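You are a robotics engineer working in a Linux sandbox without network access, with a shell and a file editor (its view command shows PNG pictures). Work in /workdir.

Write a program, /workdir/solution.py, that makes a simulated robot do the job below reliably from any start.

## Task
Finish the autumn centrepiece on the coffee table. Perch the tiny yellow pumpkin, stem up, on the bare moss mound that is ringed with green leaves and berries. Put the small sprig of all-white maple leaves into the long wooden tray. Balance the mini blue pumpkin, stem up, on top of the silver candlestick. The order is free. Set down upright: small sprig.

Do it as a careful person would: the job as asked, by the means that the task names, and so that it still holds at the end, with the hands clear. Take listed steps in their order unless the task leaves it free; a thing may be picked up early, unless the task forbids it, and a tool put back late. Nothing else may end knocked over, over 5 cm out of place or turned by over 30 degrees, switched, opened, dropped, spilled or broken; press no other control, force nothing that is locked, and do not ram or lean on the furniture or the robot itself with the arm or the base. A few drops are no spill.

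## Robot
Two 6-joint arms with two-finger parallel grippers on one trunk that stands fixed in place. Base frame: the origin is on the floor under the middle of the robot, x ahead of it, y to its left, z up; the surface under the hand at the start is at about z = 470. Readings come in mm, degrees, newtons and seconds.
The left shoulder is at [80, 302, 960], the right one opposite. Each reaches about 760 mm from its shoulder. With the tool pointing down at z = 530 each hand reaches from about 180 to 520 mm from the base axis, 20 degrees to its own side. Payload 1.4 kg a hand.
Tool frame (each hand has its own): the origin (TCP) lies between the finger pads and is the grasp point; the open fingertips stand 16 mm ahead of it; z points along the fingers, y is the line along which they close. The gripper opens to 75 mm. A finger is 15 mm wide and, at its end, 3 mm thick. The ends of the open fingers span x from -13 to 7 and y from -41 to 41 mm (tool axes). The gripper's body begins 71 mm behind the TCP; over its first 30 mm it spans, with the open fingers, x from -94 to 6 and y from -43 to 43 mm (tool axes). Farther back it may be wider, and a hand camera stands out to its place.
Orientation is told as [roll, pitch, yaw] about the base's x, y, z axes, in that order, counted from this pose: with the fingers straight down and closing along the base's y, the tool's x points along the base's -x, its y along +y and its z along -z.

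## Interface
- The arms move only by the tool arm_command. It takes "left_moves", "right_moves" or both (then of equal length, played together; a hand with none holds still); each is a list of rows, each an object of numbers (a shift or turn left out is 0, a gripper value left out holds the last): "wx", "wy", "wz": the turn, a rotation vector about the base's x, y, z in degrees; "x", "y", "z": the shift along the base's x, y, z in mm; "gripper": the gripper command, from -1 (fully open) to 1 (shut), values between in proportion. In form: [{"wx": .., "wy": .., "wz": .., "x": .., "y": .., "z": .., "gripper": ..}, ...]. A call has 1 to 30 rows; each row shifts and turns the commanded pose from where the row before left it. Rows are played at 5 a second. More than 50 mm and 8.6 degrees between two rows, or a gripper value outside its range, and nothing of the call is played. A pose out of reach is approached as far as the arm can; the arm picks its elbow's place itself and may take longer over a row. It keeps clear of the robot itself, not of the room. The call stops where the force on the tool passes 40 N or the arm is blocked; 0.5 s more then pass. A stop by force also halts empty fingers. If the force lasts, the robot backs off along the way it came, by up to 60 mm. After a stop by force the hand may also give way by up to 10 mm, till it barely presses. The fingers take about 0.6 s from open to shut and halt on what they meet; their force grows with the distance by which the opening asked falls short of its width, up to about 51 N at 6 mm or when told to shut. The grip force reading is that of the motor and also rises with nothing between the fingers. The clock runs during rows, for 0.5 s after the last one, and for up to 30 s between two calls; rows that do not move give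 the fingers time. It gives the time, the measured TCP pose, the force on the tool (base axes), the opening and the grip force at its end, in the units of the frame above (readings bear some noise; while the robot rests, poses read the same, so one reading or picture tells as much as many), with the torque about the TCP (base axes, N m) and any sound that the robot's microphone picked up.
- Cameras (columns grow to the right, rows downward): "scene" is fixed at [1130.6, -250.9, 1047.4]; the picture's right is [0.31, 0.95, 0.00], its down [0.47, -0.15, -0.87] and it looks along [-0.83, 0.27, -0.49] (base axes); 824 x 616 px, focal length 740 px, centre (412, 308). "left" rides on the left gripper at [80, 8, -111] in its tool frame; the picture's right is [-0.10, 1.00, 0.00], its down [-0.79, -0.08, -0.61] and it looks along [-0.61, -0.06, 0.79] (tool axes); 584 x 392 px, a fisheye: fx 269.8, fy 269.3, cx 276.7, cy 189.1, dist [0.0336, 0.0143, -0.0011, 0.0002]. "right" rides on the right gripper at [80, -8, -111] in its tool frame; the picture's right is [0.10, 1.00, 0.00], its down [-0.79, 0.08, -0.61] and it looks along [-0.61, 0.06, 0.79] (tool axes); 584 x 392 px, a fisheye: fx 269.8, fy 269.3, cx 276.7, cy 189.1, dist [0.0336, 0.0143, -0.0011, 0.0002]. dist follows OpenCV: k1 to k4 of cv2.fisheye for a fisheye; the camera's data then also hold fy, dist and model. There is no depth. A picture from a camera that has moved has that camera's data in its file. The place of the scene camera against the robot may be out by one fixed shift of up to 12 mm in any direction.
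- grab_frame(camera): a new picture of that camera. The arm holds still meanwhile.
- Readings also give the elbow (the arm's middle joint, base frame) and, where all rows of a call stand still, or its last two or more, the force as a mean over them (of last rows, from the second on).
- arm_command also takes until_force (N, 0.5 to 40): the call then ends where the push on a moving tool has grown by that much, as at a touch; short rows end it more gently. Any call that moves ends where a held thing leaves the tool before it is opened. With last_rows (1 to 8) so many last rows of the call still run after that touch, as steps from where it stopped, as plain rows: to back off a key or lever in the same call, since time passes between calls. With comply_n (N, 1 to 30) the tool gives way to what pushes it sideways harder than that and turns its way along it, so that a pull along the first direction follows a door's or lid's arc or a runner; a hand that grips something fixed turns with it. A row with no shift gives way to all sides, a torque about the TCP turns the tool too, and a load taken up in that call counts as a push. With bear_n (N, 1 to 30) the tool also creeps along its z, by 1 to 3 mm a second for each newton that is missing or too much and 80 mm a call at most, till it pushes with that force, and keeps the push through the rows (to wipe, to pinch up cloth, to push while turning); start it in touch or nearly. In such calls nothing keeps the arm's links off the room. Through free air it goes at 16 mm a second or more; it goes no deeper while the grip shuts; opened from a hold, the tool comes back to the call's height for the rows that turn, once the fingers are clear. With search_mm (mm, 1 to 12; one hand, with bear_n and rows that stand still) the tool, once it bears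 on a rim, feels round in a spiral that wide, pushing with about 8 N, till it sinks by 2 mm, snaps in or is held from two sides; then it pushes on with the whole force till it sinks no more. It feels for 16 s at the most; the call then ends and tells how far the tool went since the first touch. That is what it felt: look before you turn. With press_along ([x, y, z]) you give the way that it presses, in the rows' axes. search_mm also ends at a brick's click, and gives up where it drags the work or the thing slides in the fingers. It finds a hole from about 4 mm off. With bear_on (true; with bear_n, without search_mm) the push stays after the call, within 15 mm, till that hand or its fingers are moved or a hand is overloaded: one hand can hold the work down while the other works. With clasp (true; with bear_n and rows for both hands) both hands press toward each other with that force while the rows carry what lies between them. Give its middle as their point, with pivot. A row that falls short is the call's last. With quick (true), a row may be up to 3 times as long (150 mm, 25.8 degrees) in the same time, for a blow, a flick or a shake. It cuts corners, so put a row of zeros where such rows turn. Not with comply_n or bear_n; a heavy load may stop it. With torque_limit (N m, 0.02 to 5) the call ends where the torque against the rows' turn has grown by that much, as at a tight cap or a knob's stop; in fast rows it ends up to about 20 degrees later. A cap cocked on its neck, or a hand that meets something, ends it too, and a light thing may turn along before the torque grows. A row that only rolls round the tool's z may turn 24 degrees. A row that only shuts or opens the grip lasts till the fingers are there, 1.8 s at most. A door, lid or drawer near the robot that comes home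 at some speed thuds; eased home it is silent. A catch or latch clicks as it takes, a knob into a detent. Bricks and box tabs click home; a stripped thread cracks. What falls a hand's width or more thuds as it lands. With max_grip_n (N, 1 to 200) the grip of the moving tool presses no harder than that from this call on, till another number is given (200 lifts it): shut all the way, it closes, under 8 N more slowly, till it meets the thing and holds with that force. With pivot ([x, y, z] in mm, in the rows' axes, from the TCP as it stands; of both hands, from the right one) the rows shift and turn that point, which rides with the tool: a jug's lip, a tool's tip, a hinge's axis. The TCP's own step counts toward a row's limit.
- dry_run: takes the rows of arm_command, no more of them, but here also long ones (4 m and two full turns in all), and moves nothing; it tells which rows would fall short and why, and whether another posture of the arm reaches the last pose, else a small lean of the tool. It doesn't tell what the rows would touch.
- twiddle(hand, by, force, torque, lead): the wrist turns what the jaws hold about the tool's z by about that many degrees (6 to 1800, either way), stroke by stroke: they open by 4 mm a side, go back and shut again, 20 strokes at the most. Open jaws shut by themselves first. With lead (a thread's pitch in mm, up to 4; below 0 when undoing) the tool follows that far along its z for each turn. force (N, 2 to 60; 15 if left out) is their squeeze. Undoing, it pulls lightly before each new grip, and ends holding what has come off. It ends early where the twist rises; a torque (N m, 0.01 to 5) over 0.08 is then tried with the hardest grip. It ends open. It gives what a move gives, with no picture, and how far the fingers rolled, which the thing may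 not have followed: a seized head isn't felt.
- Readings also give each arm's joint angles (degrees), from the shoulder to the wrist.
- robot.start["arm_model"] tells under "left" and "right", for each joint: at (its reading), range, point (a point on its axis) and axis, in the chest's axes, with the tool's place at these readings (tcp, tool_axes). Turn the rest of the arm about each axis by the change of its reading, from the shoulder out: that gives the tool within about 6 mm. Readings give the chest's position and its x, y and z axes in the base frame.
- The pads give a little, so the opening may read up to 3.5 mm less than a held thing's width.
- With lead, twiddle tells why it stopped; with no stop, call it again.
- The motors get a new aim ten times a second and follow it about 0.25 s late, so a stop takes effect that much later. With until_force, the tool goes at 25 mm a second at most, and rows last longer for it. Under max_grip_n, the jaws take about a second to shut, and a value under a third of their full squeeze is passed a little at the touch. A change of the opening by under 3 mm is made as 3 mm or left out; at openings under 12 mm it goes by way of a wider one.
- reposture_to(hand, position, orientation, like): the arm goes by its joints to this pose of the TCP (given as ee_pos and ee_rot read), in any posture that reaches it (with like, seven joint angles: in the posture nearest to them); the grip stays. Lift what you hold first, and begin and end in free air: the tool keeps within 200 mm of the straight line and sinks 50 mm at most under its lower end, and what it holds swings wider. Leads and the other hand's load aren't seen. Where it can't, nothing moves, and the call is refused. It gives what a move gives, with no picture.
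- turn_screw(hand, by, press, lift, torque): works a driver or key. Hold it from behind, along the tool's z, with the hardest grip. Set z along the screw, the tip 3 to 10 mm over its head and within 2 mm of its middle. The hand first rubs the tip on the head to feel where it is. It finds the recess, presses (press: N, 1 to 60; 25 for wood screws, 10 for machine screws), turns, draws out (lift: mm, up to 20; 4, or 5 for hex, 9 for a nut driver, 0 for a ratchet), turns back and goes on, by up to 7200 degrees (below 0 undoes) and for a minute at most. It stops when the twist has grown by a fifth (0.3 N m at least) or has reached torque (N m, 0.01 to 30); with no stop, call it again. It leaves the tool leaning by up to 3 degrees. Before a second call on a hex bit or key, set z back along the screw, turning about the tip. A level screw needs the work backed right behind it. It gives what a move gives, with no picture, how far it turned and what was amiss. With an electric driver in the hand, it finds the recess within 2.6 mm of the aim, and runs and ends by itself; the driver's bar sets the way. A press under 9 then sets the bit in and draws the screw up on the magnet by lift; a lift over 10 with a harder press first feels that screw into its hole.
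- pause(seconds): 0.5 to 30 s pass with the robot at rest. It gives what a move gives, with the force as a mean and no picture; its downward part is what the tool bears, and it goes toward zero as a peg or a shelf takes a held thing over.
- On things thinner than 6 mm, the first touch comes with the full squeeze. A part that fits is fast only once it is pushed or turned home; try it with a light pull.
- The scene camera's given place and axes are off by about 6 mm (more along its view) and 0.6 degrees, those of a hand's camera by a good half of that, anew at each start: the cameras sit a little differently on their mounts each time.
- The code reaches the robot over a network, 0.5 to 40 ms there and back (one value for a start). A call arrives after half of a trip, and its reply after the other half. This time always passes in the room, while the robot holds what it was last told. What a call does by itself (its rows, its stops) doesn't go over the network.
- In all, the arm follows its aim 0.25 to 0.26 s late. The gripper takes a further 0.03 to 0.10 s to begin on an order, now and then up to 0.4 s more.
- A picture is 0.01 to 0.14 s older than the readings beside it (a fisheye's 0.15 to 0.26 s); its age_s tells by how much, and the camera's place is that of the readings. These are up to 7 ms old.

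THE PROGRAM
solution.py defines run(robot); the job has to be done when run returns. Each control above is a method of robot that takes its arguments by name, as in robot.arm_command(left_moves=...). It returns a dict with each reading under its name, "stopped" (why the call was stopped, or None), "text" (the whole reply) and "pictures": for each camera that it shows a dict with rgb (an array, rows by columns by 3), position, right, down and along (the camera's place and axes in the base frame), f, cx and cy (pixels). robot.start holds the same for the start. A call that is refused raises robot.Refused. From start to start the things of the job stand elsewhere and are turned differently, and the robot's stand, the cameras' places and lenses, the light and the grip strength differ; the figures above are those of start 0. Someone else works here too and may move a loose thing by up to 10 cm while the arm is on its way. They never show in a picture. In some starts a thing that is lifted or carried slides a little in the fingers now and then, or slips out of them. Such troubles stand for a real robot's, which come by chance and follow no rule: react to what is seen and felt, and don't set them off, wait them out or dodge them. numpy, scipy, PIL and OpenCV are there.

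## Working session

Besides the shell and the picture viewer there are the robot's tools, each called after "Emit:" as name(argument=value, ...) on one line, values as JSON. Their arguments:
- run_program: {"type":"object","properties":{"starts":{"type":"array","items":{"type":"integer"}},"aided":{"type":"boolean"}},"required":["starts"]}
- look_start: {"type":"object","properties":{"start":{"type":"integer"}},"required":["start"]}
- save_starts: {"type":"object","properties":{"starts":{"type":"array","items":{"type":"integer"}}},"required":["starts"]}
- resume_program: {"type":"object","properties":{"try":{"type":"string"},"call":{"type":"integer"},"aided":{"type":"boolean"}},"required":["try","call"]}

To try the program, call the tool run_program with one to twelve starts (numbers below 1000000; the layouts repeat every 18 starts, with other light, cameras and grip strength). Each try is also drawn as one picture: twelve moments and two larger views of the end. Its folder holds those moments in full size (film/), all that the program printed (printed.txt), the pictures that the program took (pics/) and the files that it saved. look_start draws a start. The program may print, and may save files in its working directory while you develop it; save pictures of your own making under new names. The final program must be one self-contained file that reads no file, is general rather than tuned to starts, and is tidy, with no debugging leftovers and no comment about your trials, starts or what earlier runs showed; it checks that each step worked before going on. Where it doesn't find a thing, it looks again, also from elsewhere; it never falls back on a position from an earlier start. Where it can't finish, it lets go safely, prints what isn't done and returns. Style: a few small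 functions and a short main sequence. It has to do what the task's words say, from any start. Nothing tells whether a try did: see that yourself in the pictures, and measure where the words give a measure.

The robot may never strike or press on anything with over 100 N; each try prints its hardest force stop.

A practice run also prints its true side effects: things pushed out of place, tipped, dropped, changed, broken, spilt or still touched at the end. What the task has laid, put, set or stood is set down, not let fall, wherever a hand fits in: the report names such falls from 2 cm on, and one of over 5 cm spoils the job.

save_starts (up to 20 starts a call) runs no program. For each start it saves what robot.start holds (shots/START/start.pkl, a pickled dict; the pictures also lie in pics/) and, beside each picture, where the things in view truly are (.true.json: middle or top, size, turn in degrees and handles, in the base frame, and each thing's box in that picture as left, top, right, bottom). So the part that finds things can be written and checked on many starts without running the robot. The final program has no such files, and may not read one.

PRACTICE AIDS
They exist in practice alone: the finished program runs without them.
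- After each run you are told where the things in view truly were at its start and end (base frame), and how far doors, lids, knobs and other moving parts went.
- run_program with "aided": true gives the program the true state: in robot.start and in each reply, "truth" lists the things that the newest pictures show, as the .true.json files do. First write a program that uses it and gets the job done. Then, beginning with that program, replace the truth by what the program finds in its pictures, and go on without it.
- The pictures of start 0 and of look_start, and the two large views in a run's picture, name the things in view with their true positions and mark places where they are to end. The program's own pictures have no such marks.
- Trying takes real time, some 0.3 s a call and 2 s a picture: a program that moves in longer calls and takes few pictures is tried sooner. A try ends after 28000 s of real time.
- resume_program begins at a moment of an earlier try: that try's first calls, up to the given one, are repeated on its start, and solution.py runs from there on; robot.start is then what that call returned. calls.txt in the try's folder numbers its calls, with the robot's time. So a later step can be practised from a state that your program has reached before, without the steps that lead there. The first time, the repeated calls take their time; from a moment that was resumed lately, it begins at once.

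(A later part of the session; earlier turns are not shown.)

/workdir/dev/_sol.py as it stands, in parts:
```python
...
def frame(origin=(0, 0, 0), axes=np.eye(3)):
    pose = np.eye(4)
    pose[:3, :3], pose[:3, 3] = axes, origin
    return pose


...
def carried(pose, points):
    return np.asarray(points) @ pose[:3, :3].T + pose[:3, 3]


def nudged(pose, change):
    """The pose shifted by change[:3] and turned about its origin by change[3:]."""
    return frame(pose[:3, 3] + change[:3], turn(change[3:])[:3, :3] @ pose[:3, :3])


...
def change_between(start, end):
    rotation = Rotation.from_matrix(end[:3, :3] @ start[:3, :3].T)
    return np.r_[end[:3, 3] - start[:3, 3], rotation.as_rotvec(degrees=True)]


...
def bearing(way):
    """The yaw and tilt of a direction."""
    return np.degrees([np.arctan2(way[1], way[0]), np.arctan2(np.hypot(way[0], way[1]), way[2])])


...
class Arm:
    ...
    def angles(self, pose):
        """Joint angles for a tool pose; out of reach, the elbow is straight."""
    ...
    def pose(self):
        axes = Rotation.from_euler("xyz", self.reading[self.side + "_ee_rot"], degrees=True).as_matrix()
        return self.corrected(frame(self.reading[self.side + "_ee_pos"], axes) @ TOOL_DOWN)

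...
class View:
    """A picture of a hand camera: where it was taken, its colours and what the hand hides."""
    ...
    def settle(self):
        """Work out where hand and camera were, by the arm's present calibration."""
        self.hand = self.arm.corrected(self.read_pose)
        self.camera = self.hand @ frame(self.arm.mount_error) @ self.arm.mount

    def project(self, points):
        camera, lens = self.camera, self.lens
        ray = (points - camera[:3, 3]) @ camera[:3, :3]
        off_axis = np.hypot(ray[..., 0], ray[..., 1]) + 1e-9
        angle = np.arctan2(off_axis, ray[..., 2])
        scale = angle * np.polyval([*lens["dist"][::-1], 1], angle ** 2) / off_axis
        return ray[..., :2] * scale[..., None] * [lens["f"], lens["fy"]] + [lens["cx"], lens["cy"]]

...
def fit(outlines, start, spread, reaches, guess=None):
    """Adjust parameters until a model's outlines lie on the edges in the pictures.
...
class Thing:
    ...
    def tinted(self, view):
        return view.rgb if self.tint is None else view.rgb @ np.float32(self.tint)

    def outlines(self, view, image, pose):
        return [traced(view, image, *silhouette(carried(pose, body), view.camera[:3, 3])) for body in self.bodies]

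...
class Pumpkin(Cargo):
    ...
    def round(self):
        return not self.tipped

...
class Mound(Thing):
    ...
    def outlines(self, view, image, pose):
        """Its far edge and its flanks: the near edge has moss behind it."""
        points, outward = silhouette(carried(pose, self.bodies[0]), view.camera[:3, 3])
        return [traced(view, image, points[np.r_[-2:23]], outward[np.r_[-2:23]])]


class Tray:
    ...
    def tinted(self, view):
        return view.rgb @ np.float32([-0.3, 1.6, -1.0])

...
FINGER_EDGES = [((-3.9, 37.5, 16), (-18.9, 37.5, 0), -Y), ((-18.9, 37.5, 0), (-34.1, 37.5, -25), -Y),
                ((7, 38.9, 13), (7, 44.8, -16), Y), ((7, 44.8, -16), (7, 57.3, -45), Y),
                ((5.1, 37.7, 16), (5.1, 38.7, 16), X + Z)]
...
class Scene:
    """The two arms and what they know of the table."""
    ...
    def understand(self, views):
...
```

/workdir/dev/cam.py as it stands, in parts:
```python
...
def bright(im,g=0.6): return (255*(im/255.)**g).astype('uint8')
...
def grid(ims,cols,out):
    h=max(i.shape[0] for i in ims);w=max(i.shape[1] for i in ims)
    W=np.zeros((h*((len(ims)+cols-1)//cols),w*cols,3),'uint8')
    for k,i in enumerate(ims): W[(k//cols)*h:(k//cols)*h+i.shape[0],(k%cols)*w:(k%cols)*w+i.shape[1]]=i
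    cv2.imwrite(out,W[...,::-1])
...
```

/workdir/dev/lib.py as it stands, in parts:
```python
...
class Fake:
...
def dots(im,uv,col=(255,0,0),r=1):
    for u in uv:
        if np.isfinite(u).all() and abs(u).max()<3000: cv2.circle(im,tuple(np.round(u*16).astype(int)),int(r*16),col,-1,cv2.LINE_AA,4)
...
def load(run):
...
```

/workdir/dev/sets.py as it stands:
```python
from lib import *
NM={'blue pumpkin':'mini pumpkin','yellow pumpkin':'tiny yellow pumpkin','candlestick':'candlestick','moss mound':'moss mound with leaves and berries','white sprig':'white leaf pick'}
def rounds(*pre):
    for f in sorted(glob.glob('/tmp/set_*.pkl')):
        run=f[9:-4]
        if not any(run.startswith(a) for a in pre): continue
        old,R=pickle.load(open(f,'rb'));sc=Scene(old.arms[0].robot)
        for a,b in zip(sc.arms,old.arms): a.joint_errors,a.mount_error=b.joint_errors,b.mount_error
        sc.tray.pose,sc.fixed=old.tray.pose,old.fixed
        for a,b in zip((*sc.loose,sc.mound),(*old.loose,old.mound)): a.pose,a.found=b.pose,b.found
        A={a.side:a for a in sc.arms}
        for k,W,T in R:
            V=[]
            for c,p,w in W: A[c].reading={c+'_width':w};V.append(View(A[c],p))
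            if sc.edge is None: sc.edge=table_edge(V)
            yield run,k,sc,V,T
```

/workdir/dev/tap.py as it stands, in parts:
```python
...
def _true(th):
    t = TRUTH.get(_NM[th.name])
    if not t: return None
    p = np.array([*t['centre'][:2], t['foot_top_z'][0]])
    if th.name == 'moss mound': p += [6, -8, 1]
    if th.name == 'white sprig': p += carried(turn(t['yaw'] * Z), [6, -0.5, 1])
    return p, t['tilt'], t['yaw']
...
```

```bash
cd /workdir/dev; cat firsts.py; ls /tmp/first_*.pkl | wc -l; cat t_first.py | head -40; cat ../runs/032_start300006/pics/004_right.json | head -c 900; cat cam.py | head -40
```

```text
from lib import *
def firsts(*pre):
    for f in sorted(glob.glob('/tmp/first_*.pkl')):
        run=f[11:-4]
        if pre and not any(a in run for a in pre): continue
        st,tp,je,P=pickle.load(open(f,'rb'));sc=Scene(Fake(st));A={a.side:a for a in sc.arms};sc.tray.pose=tp
        for a,e in zip(sc.arms,je): a.joint_errors=e
        yield run,sc,[View(A[c],p) for c,p in P]
def shade(v):
    rgb=v.lens['rgb'].astype(np.float32)*v.arm.grey.mean()/v.arm.grey
    r,g,b=cv2.split(np.log(cv2.GaussianBlur(rgb,(0,0),1.5)+6));return np.dstack([g-r,g-b,g-np.log(v.arm.grey.mean()+6)])
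def at(V,pts):
    o=[]
    for v in V:
        px=v.project(pts);o.append(v.value(np.zeros(v.free.shape)+v.free,px)>0)
        s=shade(v);o[-1]=np.array([v.value(s[...,k],px) for k in range(3)]).T[o[-1]]
    return np.vstack(o)
67
from lib import *
import re
vec=lambda s:np.array(s.split(),float)
for name in('yellow','blue'):
  print(name)
  for r in [r for r in sorted(os.listdir('/workdir/runs')) if any(r.startswith(a) for a in sys.argv[1:])]:
    P={(k,nm):pose for k,nm,pose,*_ in pickle.load(open(f'/workdir/runs/{r}/poses.pkl','rb'))};o=[]
    for l in open(f'/workdir/runs/{r}/notes.txt'):
        if '> pick_up' in l and name in l: o=[]
        m=re.search(r'^(\d+) +track (\w+ \w+) .*moved \[(.*?)\].*err \[(.*?)\].* w ([\d.]+)',l)
        if m and name in m[2]:
            R=P[int(m[1]),m[2]][:3,:3];o.append(((vec(m[3])@R).round(0).astype(int)[[0,2]],(vec(m[4])@R).round(0).astype(int)[[0,2]]))
    print(r[2:],'moved',*[a for a,b in o[1:]],' err',*[b for a,b in o[:6]])
{"position": [260.3, -417.7, 867.4], "right": [0.1609, 0.987, 0.0053], "down": [0.8431, -0.1401, 0.5192], "along": [0.5132, -0.079, -0.8547], "f": 269.8, "cx": 276.7, "cy": 189.1, "fy": 269.3, "dist": [0.0336, 0.0143, -0.0011, 0.0002], "model": "fisheye", "age_s": 0.188}import numpy as np, cv2, pickle
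from scipy.spatial.transform import Rotation as Rot
np.set_printoptions(precision=1,suppress=True,linewidth=200)
def axes(p): return np.array([p['right'],p['down'],p['along']],float)
def proj(p,X,A=None,C=None):
    A=axes(p) if A is None else A; C=p['position'] if C is None else C
    v=(np.asarray(X,float)-C)@A.T
    if 'dist' not in p: return v[...,:2]/v[...,2:]*p['f']+[p['cx'],p['cy']]
    r=np.hypot(v[...,0],v[...,1])+1e-9; th=np.arctan2(r,v[...,2]); k=p['dist']
    d=th*(1+k[0]*th**2+k[1]*th**4+k[2]*th**6+k[3]*th**8)
    return v[...,:2]*(d/r)[...,None]*[p['f'],p['fy']]+[p['cx'],p['cy']]
def rect(c,sx,sy,z,n=40):
    t=np.linspace(-1,1,n);o=np.ones(n)
    P=np.vstack([np.c_[t,o],np.c_[o,-t],np.c_[-t,-o],np.c_[-o,t]])*[sx/2,sy/2]+c[:2]
    return np.c_[P,np.full(len(P),z)]
def circ(c,r,z,n=40):
    a=np.linspace(0,2*np.pi,n);return np.c_[c[0]+r*np.cos(a),c[1]+r*np.sin(a),np.full(n,z)]
def bright(im,g=0.6): return (255*(im/255.)**g).astype('uint8')
def draw(im,uv,col=(255,0,0),s=1):
    cv2.polylines(im,[np.round(((uv+.5)*s-.5)*16).astype(np.int32)],False,col,1,cv2.LINE_AA,4)
def grid(ims,cols,out):
    h=max(i.shape[0] for i in ims);w=max(i.shape[1] for i in ims)
    W=np.zeros((h*((len(ims)+cols-1)//cols),w*cols,3),'uint8')
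    for k,i in enumerate(ims): W[(k//cols)*h:(k//cols)*h+i.shape[0],(k%cols)*w:(k%cols)*w+i.shape[1]]=i
    cv2.imwrite(out,W[...,::-1])
def ray(p,uv):
    m=(np.atleast_2d(uv)-[p['cx'],p['cy']])/[p['f'],p['fy']];d=np.hypot(*m.T);th=d.copy();k=p['dist']
    for _ in range(20): th=d/(1+k[0]*th**2+k[1]*th**4+k[2]*th**6+k[3]*th**8)
    return np.c_[m*(np.sin(th)/d)[:,None],np.cos(th)]
```

```bash
cd /workdir/dev; cat > t_c33.py <<'E'
from lib import *
run=sys.argv[1]
L=pickle.load(open(f'/workdir/runs/{run}/log.pkl','rb'))
sc=Scene(Fake(L[0][2]));A={a.side:a for a in sc.arms}
fr=[i for i in range(len(L)) if L[i][0]=='grab_frame'][:12]
V=[View(A[L[i][1]['camera']],L[i][2]['pictures'][L[i][1]['camera']]) for i in fr]
cj=_sol.calibrate_joints
def w(arms,views,marks,t,re):
    m=cj(arms,views,marks,t,re);print('%.2f'%m,[x.name[:3] for x in marks],sc.tray.pose[:3,3],bearing(sc.tray.pose[:3,0])[0].round(1),*[a.joint_errors for a in arms]);return m
_sol.calibrate_joints=w
sc.understand(V)
print([a.mount_error for a in sc.arms])
for t in (*sc.loose,sc.mound): print(t.name,t.found,t.place,getattr(t,'tipped',''))
ims=[]
for v in V:
    im=bright(v.lens['rgb'],.6)
    for t in (sc.tray,*sc.loose,sc.mound):
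        for _,_,px,_ in t.outlines(v,None,t.pose): dots(im,px,(255,0,0),.7)
    ims.append(im)
grid(ims[:6],3,'/workdir/pics/m.png');grid(ims[6:],3,'/workdir/pics/m2.png')
E
python t_c33.py 033_start300006
```

```text
Traceback (most recent call last):
  File "/workdir/dev/t_c33.py", line 7, in <module>
    cj=_sol.calibrate_joints
       ^^^^
NameError: name '_sol' is not defined
```

View /workdir/pics/m2.png

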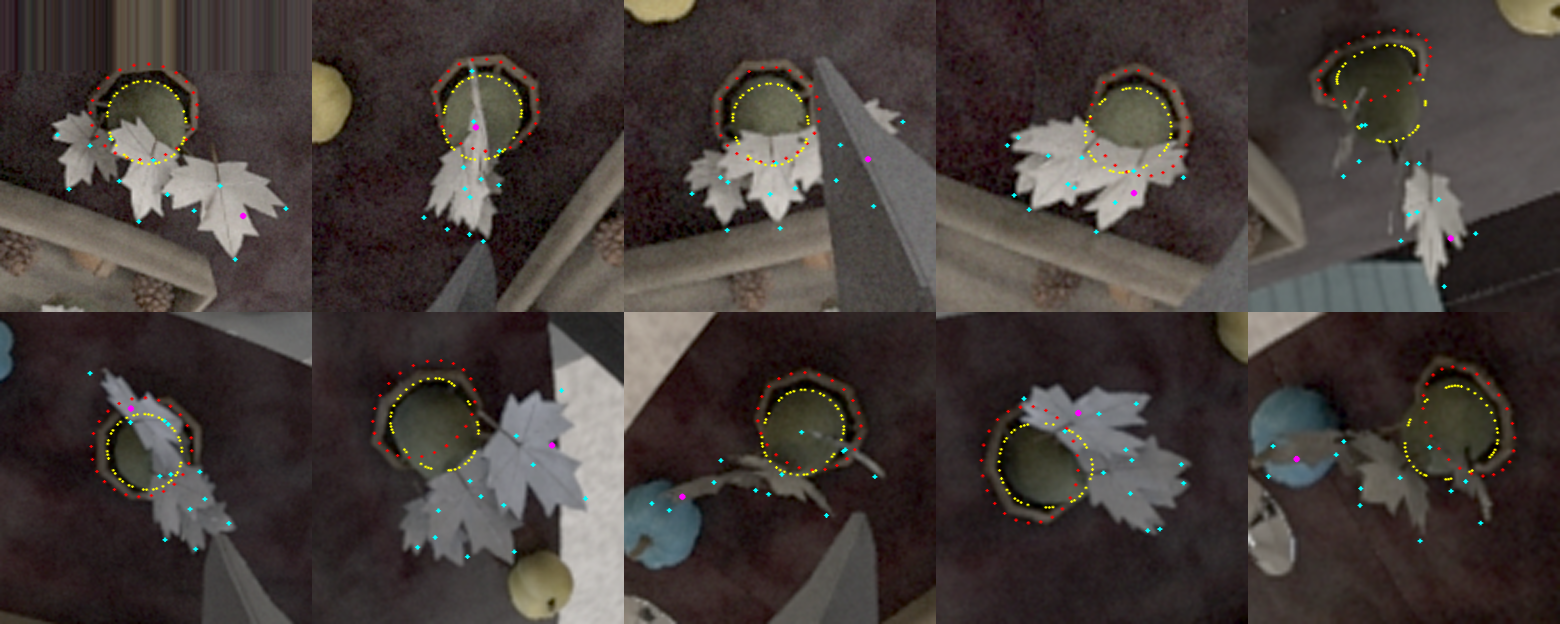

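View /workdir/pics/m.png

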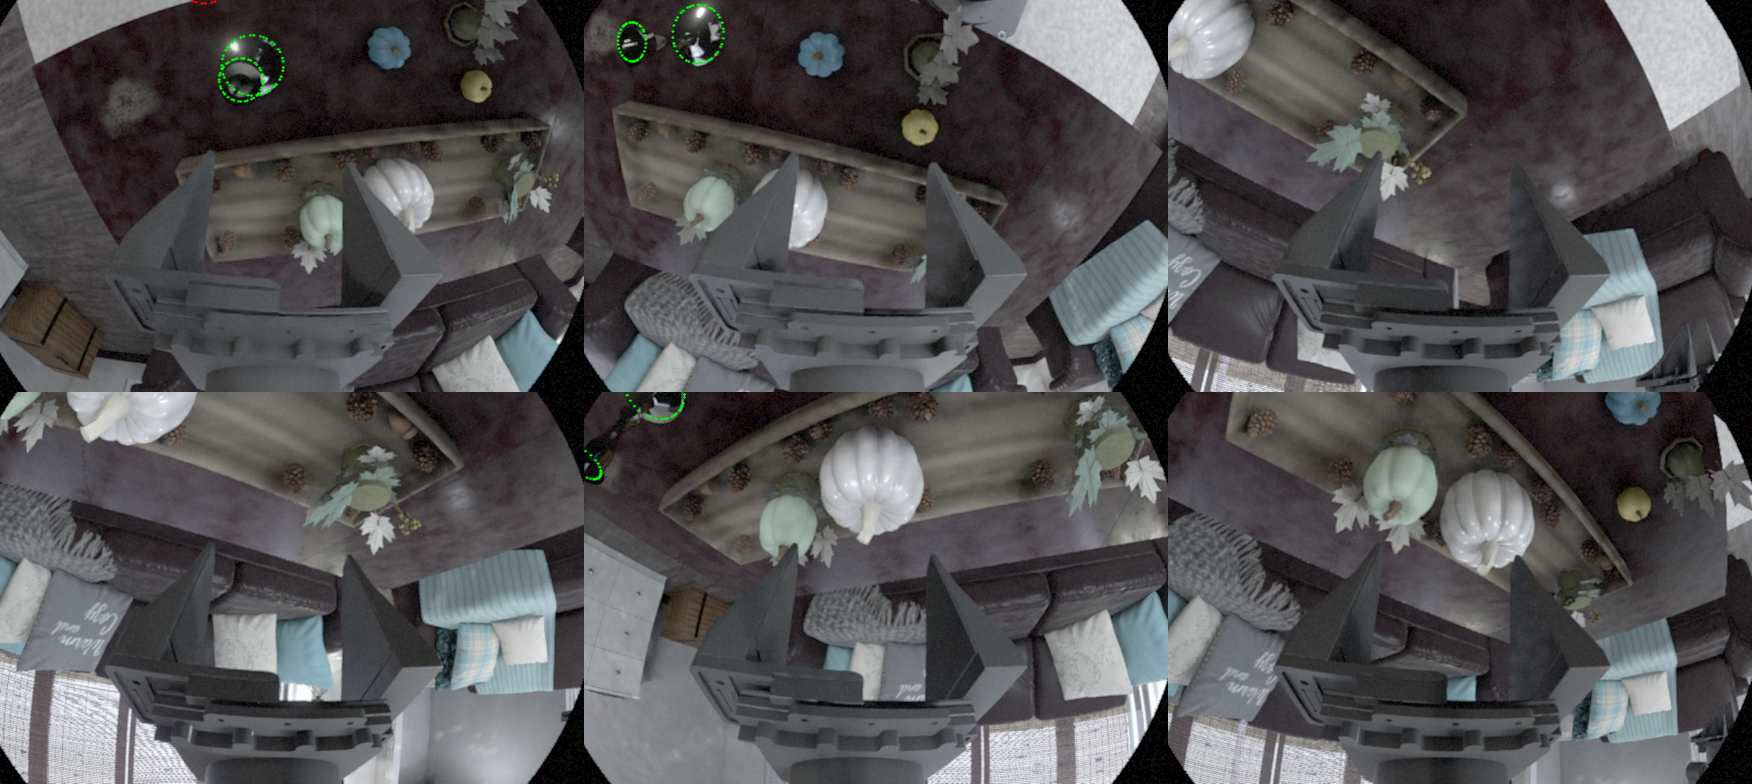

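```bash
cd /workdir/dev; sed -i '1a import _sol' t_c33.py; python t_c33.py 033_start300006
```

```text
0.62 ['woo'] [441.4  -7.2 468.1] 0.0 [ 0.6  4.  -4.9  7.5 -0.1  3. ] [-0.8  1.6 -0.8  2.4  4.5  2. ]
0.58 ['woo', 'yel', 'blu', 'can'] [442.4  -2.5 467.4] 1.0 [ 1.4  2.8 -2.4  6.   0.4  2.8] [-0.3  0.7  0.7  1.1  4.6  1.6]
0.70 ['woo', 'yel', 'blu', 'can'] [445.5  -6.1 468.6] -0.1 [ 0.6  4.4 -6.8  9.5  0.8  2.8] [-1.1  0.4  1.1  1.   4.7  1.7]
[array([-5. , -2.2,  2.9]), array([ 2.1,  1.4, -3.5])]
white sprig True [272.5 200.2 469.6] False
yellow pumpkin True [309.3 389.9 497.8] True
blue pumpkin True [281.1  14.7 471.5] False
candlestick True [ 273.7 -242.9  468.4] 
moss mound True [452.9 269.4 472.6] 
```

View /workdir/pics/m2.png

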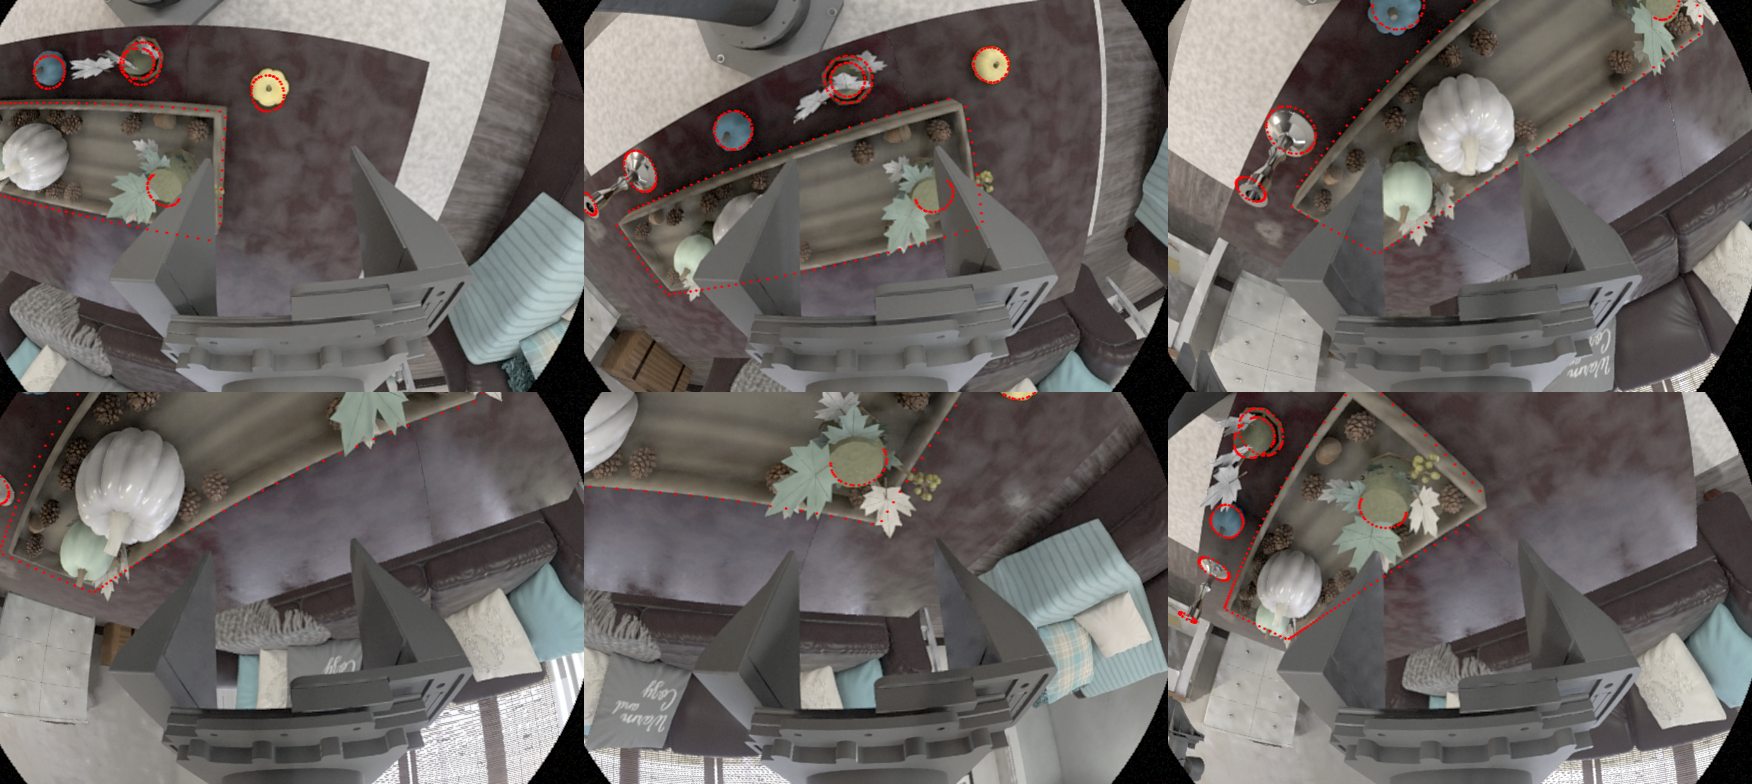

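View /workdir/pics/m.png

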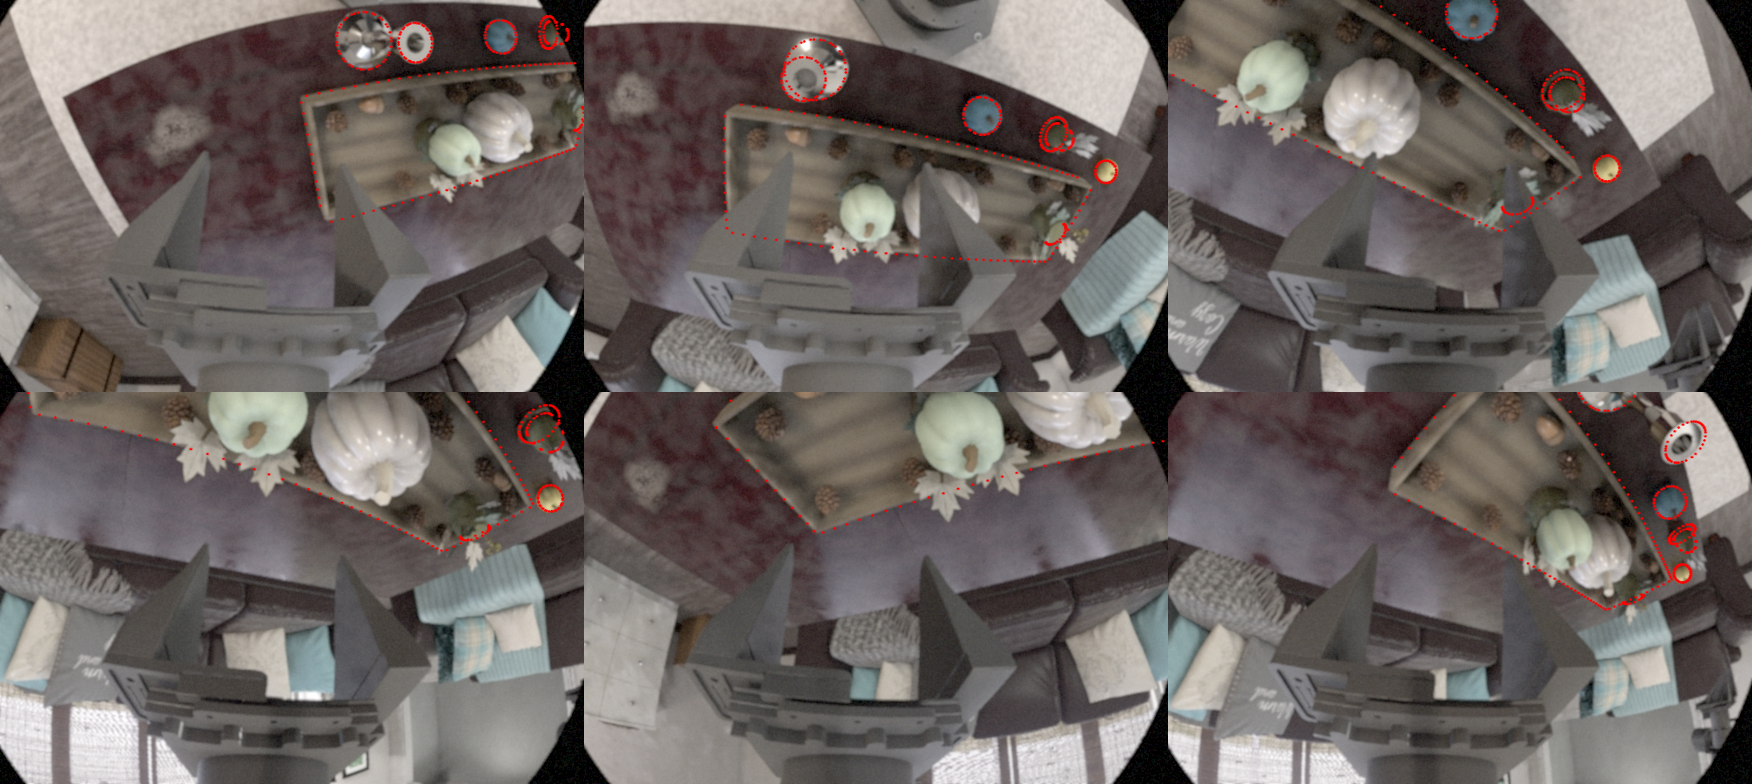

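```bash
cd /workdir/dev; cat truepose.py; cat t_cal3.py; cat t_fing.py; cat errfit.py | head -50
```

```text
from cam import *
from kin import rot
import itertools
from scipy.optimize import least_squares
from scipy.ndimage import map_coordinates
def tray_edges(tc,C,n=(12,36)):
    out=[];nn=[]
    for ax,half,oh,m in ((0,105,350,n[1]),(1,350,105,n[0])):
        for sg in (-1,1):
            P=np.zeros((m,3));P[:,ax]=tc[ax]+sg*half;P[:,1-ax]=tc[1-ax]+np.linspace(-oh+8,oh-8,m)
            outside=(C[ax]-tc[ax])*sg>half
            P[:,2]=470 if outside else 515
            t=np.zeros((m,3));t[:,1-ax]=1
            o=np.zeros((m,3));o[:,ax]=sg
            if outside:o[:,2]=-1
            out.append(P);nn.append(np.stack([t,o],1))
    return np.vstack(out),np.vstack(nn)
def ell(c,r,C,n=16):
    r=np.array(r,float);d=(C-c)/r;D=np.linalg.norm(d);d/=D
    u=np.cross(d,[1,.1,0]);u/=np.linalg.norm(u);v=np.cross(d,u);a=np.arange(n)*2*np.pi/n
    o=np.outer(np.cos(a),u)+np.outer(np.sin(a),v);t=np.outer(-np.sin(a),u)+np.outer(np.cos(a),v)
    return c+(d/D+o*np.sqrt(1-1/D**2))*r,np.stack([t*r,o*r],1)/r.mean()
def ring(c,r,n=16):
    a=np.arange(n)*2*np.pi/n;o=np.c_[np.cos(a),np.sin(a),0*a]
    return c+r*o,np.stack([np.c_[-np.sin(a),np.cos(a),0*a],o],1)
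def gripmask(uv):
    return uv[...,1]<np.interp(uv[...,0],[90,190,222,223,335,336,365,480],[300,140,140,270,270,135,135,280])
def pose(p,x,tcp):
    D=Rot.from_rotvec(x[3:],degrees=True).as_matrix()
    return axes(p)@D.T, tcp+D@(p['position']-tcp)+x[:3]
CONES=[(-80,-44),(-79,29),(-69,-85),(-69,200),(-70,313),(-61,-305),(-66,-185),(-66,70),(74,-190),(74,210),(75,317)]
def model(T,tc,C):
    M=[(*tray_edges(tc,C),0,1)]
    t3=np.r_[tc,0]
    if 'mini pumpkin' in T: M.append((*ell(np.array(T['mini pumpkin']['centre'])+[0,0,-6],[28,28,25],C),1,.7))
    if 'tiny yellow pumpkin' in T: M.append((*ell(np.array(T['tiny yellow pumpkin']['centre'])+[0,0,-4],[25,25,22],C),2,.7))
    M.append((*ell(t3+[-12,-10,531],[58,58,55],C,24),3,.4))
    M.append((*ell(t3+[-2,-133,559],[36,36,37],C),1,.4))
    if 'candlestick' in T: M.append((*ring(np.array(T['candlestick']['centre'])+[0,0,-68],45),3,.7))
    for c in CONES: M.append((*ell(t3+[*c,498],[16,16,20],C,8),4,.25))
    return np.vstack([m[0] for m in M]),np.vstack([m[1] for m in M]),np.concatenate([[m[2]]*len(m[0]) for m in M]),np.concatenate([[m[3]]*len(m[0]) for m in M])
def chans(im,s):
    l=np.log(cv2.GaussianBlur(im.astype('float32'),(0,0),s)+8);R,G,B=l[...,0],l[...,1],l[...,2]
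    return np.array([(G-B)+.5*(G-R)+.15*G,G-R,G-B,G*.5,R-G])
def normals(p,P,N,A,C):
    uv=proj(p,P,A,C);t=proj(p,P+N[:,0],A,C)-uv;o=proj(p,P+N[:,1],A,C)-uv
    n=np.c_[t[:,1],-t[:,0]];n/=np.linalg.norm(n,axis=1)[:,None]+1e-9;n*=np.sign((n*o).sum(1))[:,None]
    ok=gripmask(uv)&(uv[:,1]>4)&(np.hypot(uv[:,0]-277,uv[:,1]-189)<290)&(uv[:,0]>4)
    return uv,n,ok
def samp(W,k,q): return map_coordinates(W,[np.broadcast_to(k,q.shape[:-1]),q[...,1],q[...,0]],order=1,mode='nearest')
def fit(p,T,tcp,tc):
    W=chans(p['rgb'],3);P,N,K,w=model(T,tc,p['position']);best=(-1,0)
    for a in itertools.product(np.arange(-9,9.1,1.5),np.arange(-12,12.1,1.5),np.arange(-6,6.1,2)):
        x=np.r_[0,0,0,a];A,C=pose(p,x,tcp);uv,n,ok=normals(p,P,N,A,C)
        sc=(np.clip(samp(W,K,uv-5*n)-samp(W,K,uv+5*n),-.1,.25)*ok).sum()
        if sc>best[0]:best=(sc,x)
    x=best[1];W=chans(p['rgb'],1)
    for rng in (10,7,5,4,3):
        A,C=pose(p,x,tcp);P,N,K,w=model(T,tc,C);uv,n,ok=normals(p,P,N,A,C)
        t=np.c_[-n[:,1],n[:,0]];s=np.arange(-rng-2,rng+2.1,.5);pr=0
        for k in (-1.5,0,1.5): pr=pr+samp(W,K[:,None],uv[:,None]+s[None,:,None]*n[:,None]+k*t[:,None])/3
        g=pr[:,:-8]-pr[:,8:];j=g.argmax(1);ok&=g.max(1)>.1
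        q=uv+s[4:-4][j][:,None]*n
        def re(x):
            A,C=pose(p,x,tcp);return np.r_[((proj(p,P[ok],A,C)-q[ok])*n[ok]).sum(1)*w[ok],x[:3]/30,x[3:]/20]
        r=least_squares(re,x,loss='cauchy',f_scale=rng/4);x=r.x
    cov=np.linalg.inv(r.jac.T@r.jac)
    return x,cov,q[ok],uv
def traypos(truth):
    for t in truth:
        if t['name']=='centre tray': return np.array(t['top'][:2])
        if t['name']=='centrepiece tray': return np.array(t['centre'][:2])
if __name__=='__main__':
    import sys
    L=pickle.load(open(sys.argv[1]+'/log.pkl','rb'))
    P=[l for l in L if l[0]=='pic' and l[1]!='scene']
    al=sum([l[4]['truth'] for l in P],[]);tc=traypos(al);T={t['name']:t for t in al if 'centre' in t}
    ims=[];res=[]
    for l in P:
        h=l[1];p=l[4]['pictures'][h];tcp=np.array(l[3][h+'_ee_pos'])
        x,cov,q,uv=fit(p,T,tcp,tc);sd=np.sqrt(np.diag(cov))
        res.append((h,l[3][h+'_joint angles'],x,cov,tcp,l[3][h+'_ee_rot']))
        print(h[0],tcp.round(),np.delete(np.round(l[3][h+'_joint angles']),2),'d',x[:3],'w',x[3:],'sd',sd[:3].max().round(1),sd[3:].max().round(1),len(q))
        im=bright(p['rgb']);A,C=pose(p,x,tcp)
        draw(im,proj(p,circ(tc+[4,276],28,547),A,C))
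        for u in uv: cv2.circle(im,tuple(np.round(u).astype(int)),1,(255,0,0),-1)
        ims.append(im)
    pickle.dump(res,open(sys.argv[1]+'/poses.pkl','wb'))
    grid([ims[i] for i in np.linspace(0,len(ims)-1,6).astype(int)],3,'pics/m.png')
from lib import *
import _sol
def per_arm(sc,V,marks):
    o=[]
    for a in sc.arms:
        W=[v for v in V if v.arm is a];parts=[p for v in W for m in marks for p in m.outlines(v,m.tinted(v),m.pose)]
        seen=np.concatenate([sample(mask,p) for _,mask,p,_ in parts])>0
        s,_=np.hstack([edge_shifts(i,p,n,4) for i,_,p,n in parts]);o.append(np.mean(abs(s[seen])<1.2))
    return '%.2f %.2f'%tuple(o)
for run in sys.argv[1:]:
    arms,V,L=load(run);sc=Scene(Fake(L[0][2]));sc.arms=arms;V=V[2:14];t=time.time()
    sc.calibrate(V);marks=[sc.tray,*[m for m in sc.loose[1:] if m.found]];e=np.array([a.joint_errors for a in arms]);o=f'{run} {time.time()-t:.0f}s {per_arm(sc,V,marks)}'
    for reaches in((16,12,10,7,5,3),(10,7,5,3)):
        t=time.time();calibrate_joints(arms,V,marks,lambda m,v:m.tinted(v),reaches);f=np.array([a.joint_errors for a in arms]);d=f-e;e=f
        o+=f' | {time.time()-t:.0f}s {per_arm(sc,V,marks)} pitch {d[:,1:4].sum(1)} max {abs(d).max():.1f}'
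    print(o,flush=True)
from lib import *
H=[]
for s in (0,2,3,5,8,9,11,14,15,16):
    arms,V,L=load(f'008_start{s}')
    for a in arms:
        W=[v for v in V if v.arm is a];calibrate_mount(a,W);stack=np.array([v.rgb for v in W])
        f=-np.minimum(abs(np.diff(stack, axis=3)).sum(3).mean(0) + 0.5 * stack[..., 1].std(0),.45)
        H.append((a,W[0],f,a.mount_error-[.5,0,-6.5]))
def model(p):
    inner=[(p[0],37.5,16),(p[1],37.5,0),(p[2],37.5,-25)]
    outer=[(7,p[3],13),(7,p[4],-16),(7,p[5],-45)]
    E=[(inner[0],inner[1],(0,-1,0)),(inner[1],inner[2],(0,-1,0)),(outer[0],outer[1],(0,1,0)),(outer[1],outer[2],(0,1,0)),((p[6],37.7,16),(p[6],38.7,16),(1,0,1))]
    return E
ev=np.ones((392,584))
def outl(x):
    o=[]
    for (a,v,f,_),e in zip(H,x[7:].reshape(-1,3)):
        a.mount_error=e;hand=v.hand
        o+=[traced_edge(v,f,*carried(hand,np.array([p,q])*m),hand[:3,:3]@(m*out),10,ev) for p,q,out in model(x) for m in(np.ones(3),np.array([1,-1,1]))]
    return o
x0=np.r_[-4,-19,-35,38.4,44,56.4,4,np.zeros(60)]
x,m=fit(outl,x0,np.r_[[20]*7,[1,1,1.2]*20],(14,8,5,3,3),np.r_[x0[:7],np.ravel([h[3] for h in H])])
print(x[:7],m);print(x[7:].reshape(-1,3).T);o=outl(x);ims=[]
for k in (0,15,5,8):
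    f=H[k][2];im=cv2.resize(np.dstack([np.clip(-f*400,0,255)]*3).astype('uint8')[120:300,120:440],None,fx=2.5,fy=2.5,interpolation=cv2.INTER_CUBIC)
    for p in o[k*10:k*10+10]: dots(im,(p[2]-120+.5)*2.5-.5,(255,0,0),1.2)
    v=H[k][1];dots(im,(v.project(carried(v.hand,[[7,37.5,16],[7,-37.5,16],[0,37.5,0],[0,-37.5,0]]))-[120,120]+.5)*2.5-.5,(0,255,0),1.5)
    ims.append(im)
grid(ims,2,'pics/m.png')
from cam import *
from kin import *
import sys
def basis(m,h,q):
    p,R,pts,ax=fk(m,q);J=[0,1,3,4,5,6]
    cols=[np.r_[np.cross(ax[j],p-pts[j])*np.pi/180,ax[j]] for j in J]
    # gravity torques
    ms=[(.5*(pts[1]+pts[3]),1.2,1),(pts[3]*.5+pts[4]*.5,1.0,3),(pts[4]*.6+pts[6]*.4,.6,4),(pts[6]+R@[10,0,40],.7,6)]
    tau=[sum(np.cross((c-pts[j])/1000,[0,0,-9.8*w])@ax[j] for c,w,k in ms if k>=j) for j in J]
    cam=p+R@[80,0,-111]
    mount=[np.r_[R[:,i],0,0,0] for i in range(3)]+[np.r_[np.cross(R[:,i],p-cam)*np.pi/180,R[:,i]] for i in range(3)]
    return np.array(cols).T,np.array(tau),np.array(mount).T
if __name__=='__main__':
 for s in (1,7,12):
  res=pickle.load(open(f'runs/003_start{s}/poses.pkl','rb'))
  M=pickle.load(open(f'shots/{s}/start.pkl','rb'))['arm_model']
  for h in('left','right'):
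    rr=[r for r in res if r[0]==h];B=[basis(M[h],h,r[1]) for r in rr]
    A=[np.c_[b[0],(b[0]*b[1])[:,1:5],b[2]] for b in B]
    pri=np.r_[[3]*6,[.3,.5,1,1],[4]*3,[.4]*3]
    Wt=[np.linalg.cholesky(np.linalg.inv(r[3]+np.diag([1]*3+[.04]*3))).T for r in rr];w=np.ones(len(rr))
    for it in range(10):
        x=np.linalg.lstsq(np.vstack([wi*W@a for wi,W,a in zip(w,Wt,A)]+[np.diag(1/pri)]),np.concatenate([wi*W@r[2] for wi,W,r in zip(w,Wt,rr)]+[0*pri]),rcond=None)[0]
        e=np.array([np.linalg.norm(W@(a@x-r[2])) for W,a,r in zip(Wt,A,rr)]);w=1/np.sqrt(1+(e/3)**2)
    np.set_printoptions(precision=2)
    print(s,h,'off',x[:6],'sag',x[6:10],'mount',x[10:])
    np.set_printoptions(precision=1)
    E=np.array([r[2]-a@x for a,r in zip(A,rr)]);print('   chi',e,'\n   med',np.median(abs(E),0))
```

```bash
cd /workdir/dev; cat > t_pv.py <<'E'
from sets import *
import _sol
run=sys.argv[1]
L=pickle.load(open(f'/workdir/runs/{run}/log.pkl','rb'))
sc=Scene(Fake(L[0][2]));A={a.side:a for a in sc.arms}
fr=[i for i in range(len(L)) if L[i][0]=='grab_frame'][:12]
V=[View(A[L[i][1]['camera']],L[i][2]['pictures'][L[i][1]['camera']]) for i in fr]
T={t['name']:t for i in fr for t in L[i][2]['truth']}
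sc.understand(V)
marks=[sc.tray,sc.yellow,sc.blue,sc.candlestick,sc.mound]
old=[m.pose.copy() for m in marks]
sc.tray.pose=frame([*T['centre tray']['top'][:2],470])
for m in marks[1:]:
    t=T[NM[m.name]];m.pose=frame([*t['centre'][:2],t['foot_top_z'][0]])
sc.mound.pose=frame(sc.mound.place+[6,-8,1])
sh=(sc.tray.pose-old[0])[:3,3]
ims=[]
for i,v in zip(fr,V):
    cam0=frame(sh)@v.camera;imgs=[m.tinted(v) for m in marks]
    def ol(x):
        v.camera=nudged(cam0,x);return [p for m,im in zip(marks,imgs) for p in m.outlines(v,im,m.pose)]
    x,mt=fit(ol,np.zeros(6),[15,15,15,3,3,3],(16,12,10,7,5,4,3,3));P=ol(x)
    rc=v.read_pose@v.arm.mount;hand=v.camera@np.linalg.inv(frame(v.arm.mount_error)@v.arm.mount)
    q=v.arm.angles(v.read_pose)
    print(v.arm.side[0],'%.2f'%mt,'cam',change_between(rc,v.camera),'q',q,'dq',v.arm.angles(hand)-q,'pitch %.1f'%(v.arm.angles(hand)-q)[1:4].sum(),'tilt %.0f'%(180-q[1:4].sum()-13.76))
    im=bright(v.lens['rgb'],.6)
    for p in P: dots(im,p[2],(255,0,0),.7)
    ims.append(im)
grid(ims[6:],3,'/workdir/pics/m.png')
print([a.mount_error for a in sc.arms])
for a in sc.arms:
    W=[v for v in V if v.arm is a];v=W[0];im=cv2.resize(bright(np.mean([w.lens['rgb'] for w in W],0))[120:300,120:440],None,fx=2.5,fy=2.5,interpolation=cv2.INTER_CUBIC);v.settle()
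    for s,e,o in FINGER_EDGES:
        for m in(1,-1): dots(im,(v.project(carried(v.hand,np.linspace(s,e,8)*[1,m,1]))-120+.5)*2.5-.5,(255,0,0),1.2)
    ims.append(im)
grid(ims[-2:],2,'/workdir/pics/m2.png')
E
python t_pv.py 033_start300006
```

```text
r 0.96 cam [ 3.7  2.3  3.8  4.8 -0.8 -3.3] q [-23.6  40.   95.9  36.7  -1.3  -8.6] dq [-1.3  1.4 -2.4  2.2  4.9  1.5] pitch 1.2 tilt -6
r 0.91 cam [ 1.8 -6.2  6.8  3.4  2.5 -3.5] q [ 19.2  38.1 101.3  32.8   0.9   9.1] dq [-3.1  0.7 -0.9  1.6  4.  -0.1] pitch 1.4 tilt -6
r 0.95 cam [  3.4 -13.5   7.    1.4   5.1  -2. ] q [45.9 50.5 77.5 26.4 -2.2 10.8] dq [-3.1  0.6 -0.6  2.6  4.7 -0.2] pitch 2.6 tilt 12
r 0.87 cam [ -1.9 -10.7   1.8   3.4   4.1   0.1] q [ 22.7  48.   98.8 -13.1   0.9  -1.9] dq [-2.8  1.  -1.8  3.4  5.5 -0.1] pitch 2.6 tilt 33
r 0.83 cam [ 2.4  0.1  8.6  3.9  2.8 -1.1] q [ 14.3  42.8 105.9  -2.1 -17.6  41.2] dq [-2.   1.  -2.3  3.4  4.5  0.5] pitch 2.0 tilt 20
r 0.94 cam [-5.1 -2.5 -0.9  5.3  0.9 -1.6] q [-13.4  46.5  95.2  10.3  14.4 -46.5] dq [-1.8  0.7 -2.1  3.3  4.8  1. ] pitch 1.9 tilt 14
l 0.98 cam [17.2 -1.5  4.5 -2.2  3.7 -2.5] q [23.9 39.8 95.4 37.   0.8  8.9] dq [-1.6  3.1 -5.6  6.7 -0.5  1. ] pitch 4.3 tilt -6
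l 0.95 cam [18.8  6.5  3.   1.6  4.3 -2.7] q [-18.9  37.4 102.3  32.2  -1.3  -8.8] dq [ 1.3  3.7 -5.9  6.8  0.7  3.9] pitch 4.6 tilt -6
l 0.80 cam [35.1  6.3  9.8  6.1  5.8 -2.3] q [-45.9  50.1  77.2  26.7   2.1 -10.6] dq [  3.2   7.4 -14.2  15.   -0.4   5.5] pitch 8.2 tilt 12
l 0.89 cam [10.2  6.  -3.6  3.8  3.3 -2.4] q [-22.3  48.   98.9 -13.   -1.2   2.2] dq [ 0.6  3.1 -4.6  6.1  0.4  3.8] pitch 4.6 tilt 32
l 0.83 cam [11.   9.5 -2.2  2.6  5.6 -2.6] q [-14.3  42.4 105.8  -1.1  17.4 -41.5] dq [ 0.7  3.8 -6.3  7.5  0.2  3.6] pitch 5.0 tilt 19
l 0.85 cam [13.1 -4.5 -2.4 -0.7  3.8 -2.7] q [ 13.6  46.5  94.3  11.4 -15.2  46.4] dq [-0.7  3.3 -5.6  6.8 -0.2  2.1] pitch 4.4 tilt 14
[array([-5. , -2.2,  2.9]), array([ 2.1,  1.4, -3.5])]
```

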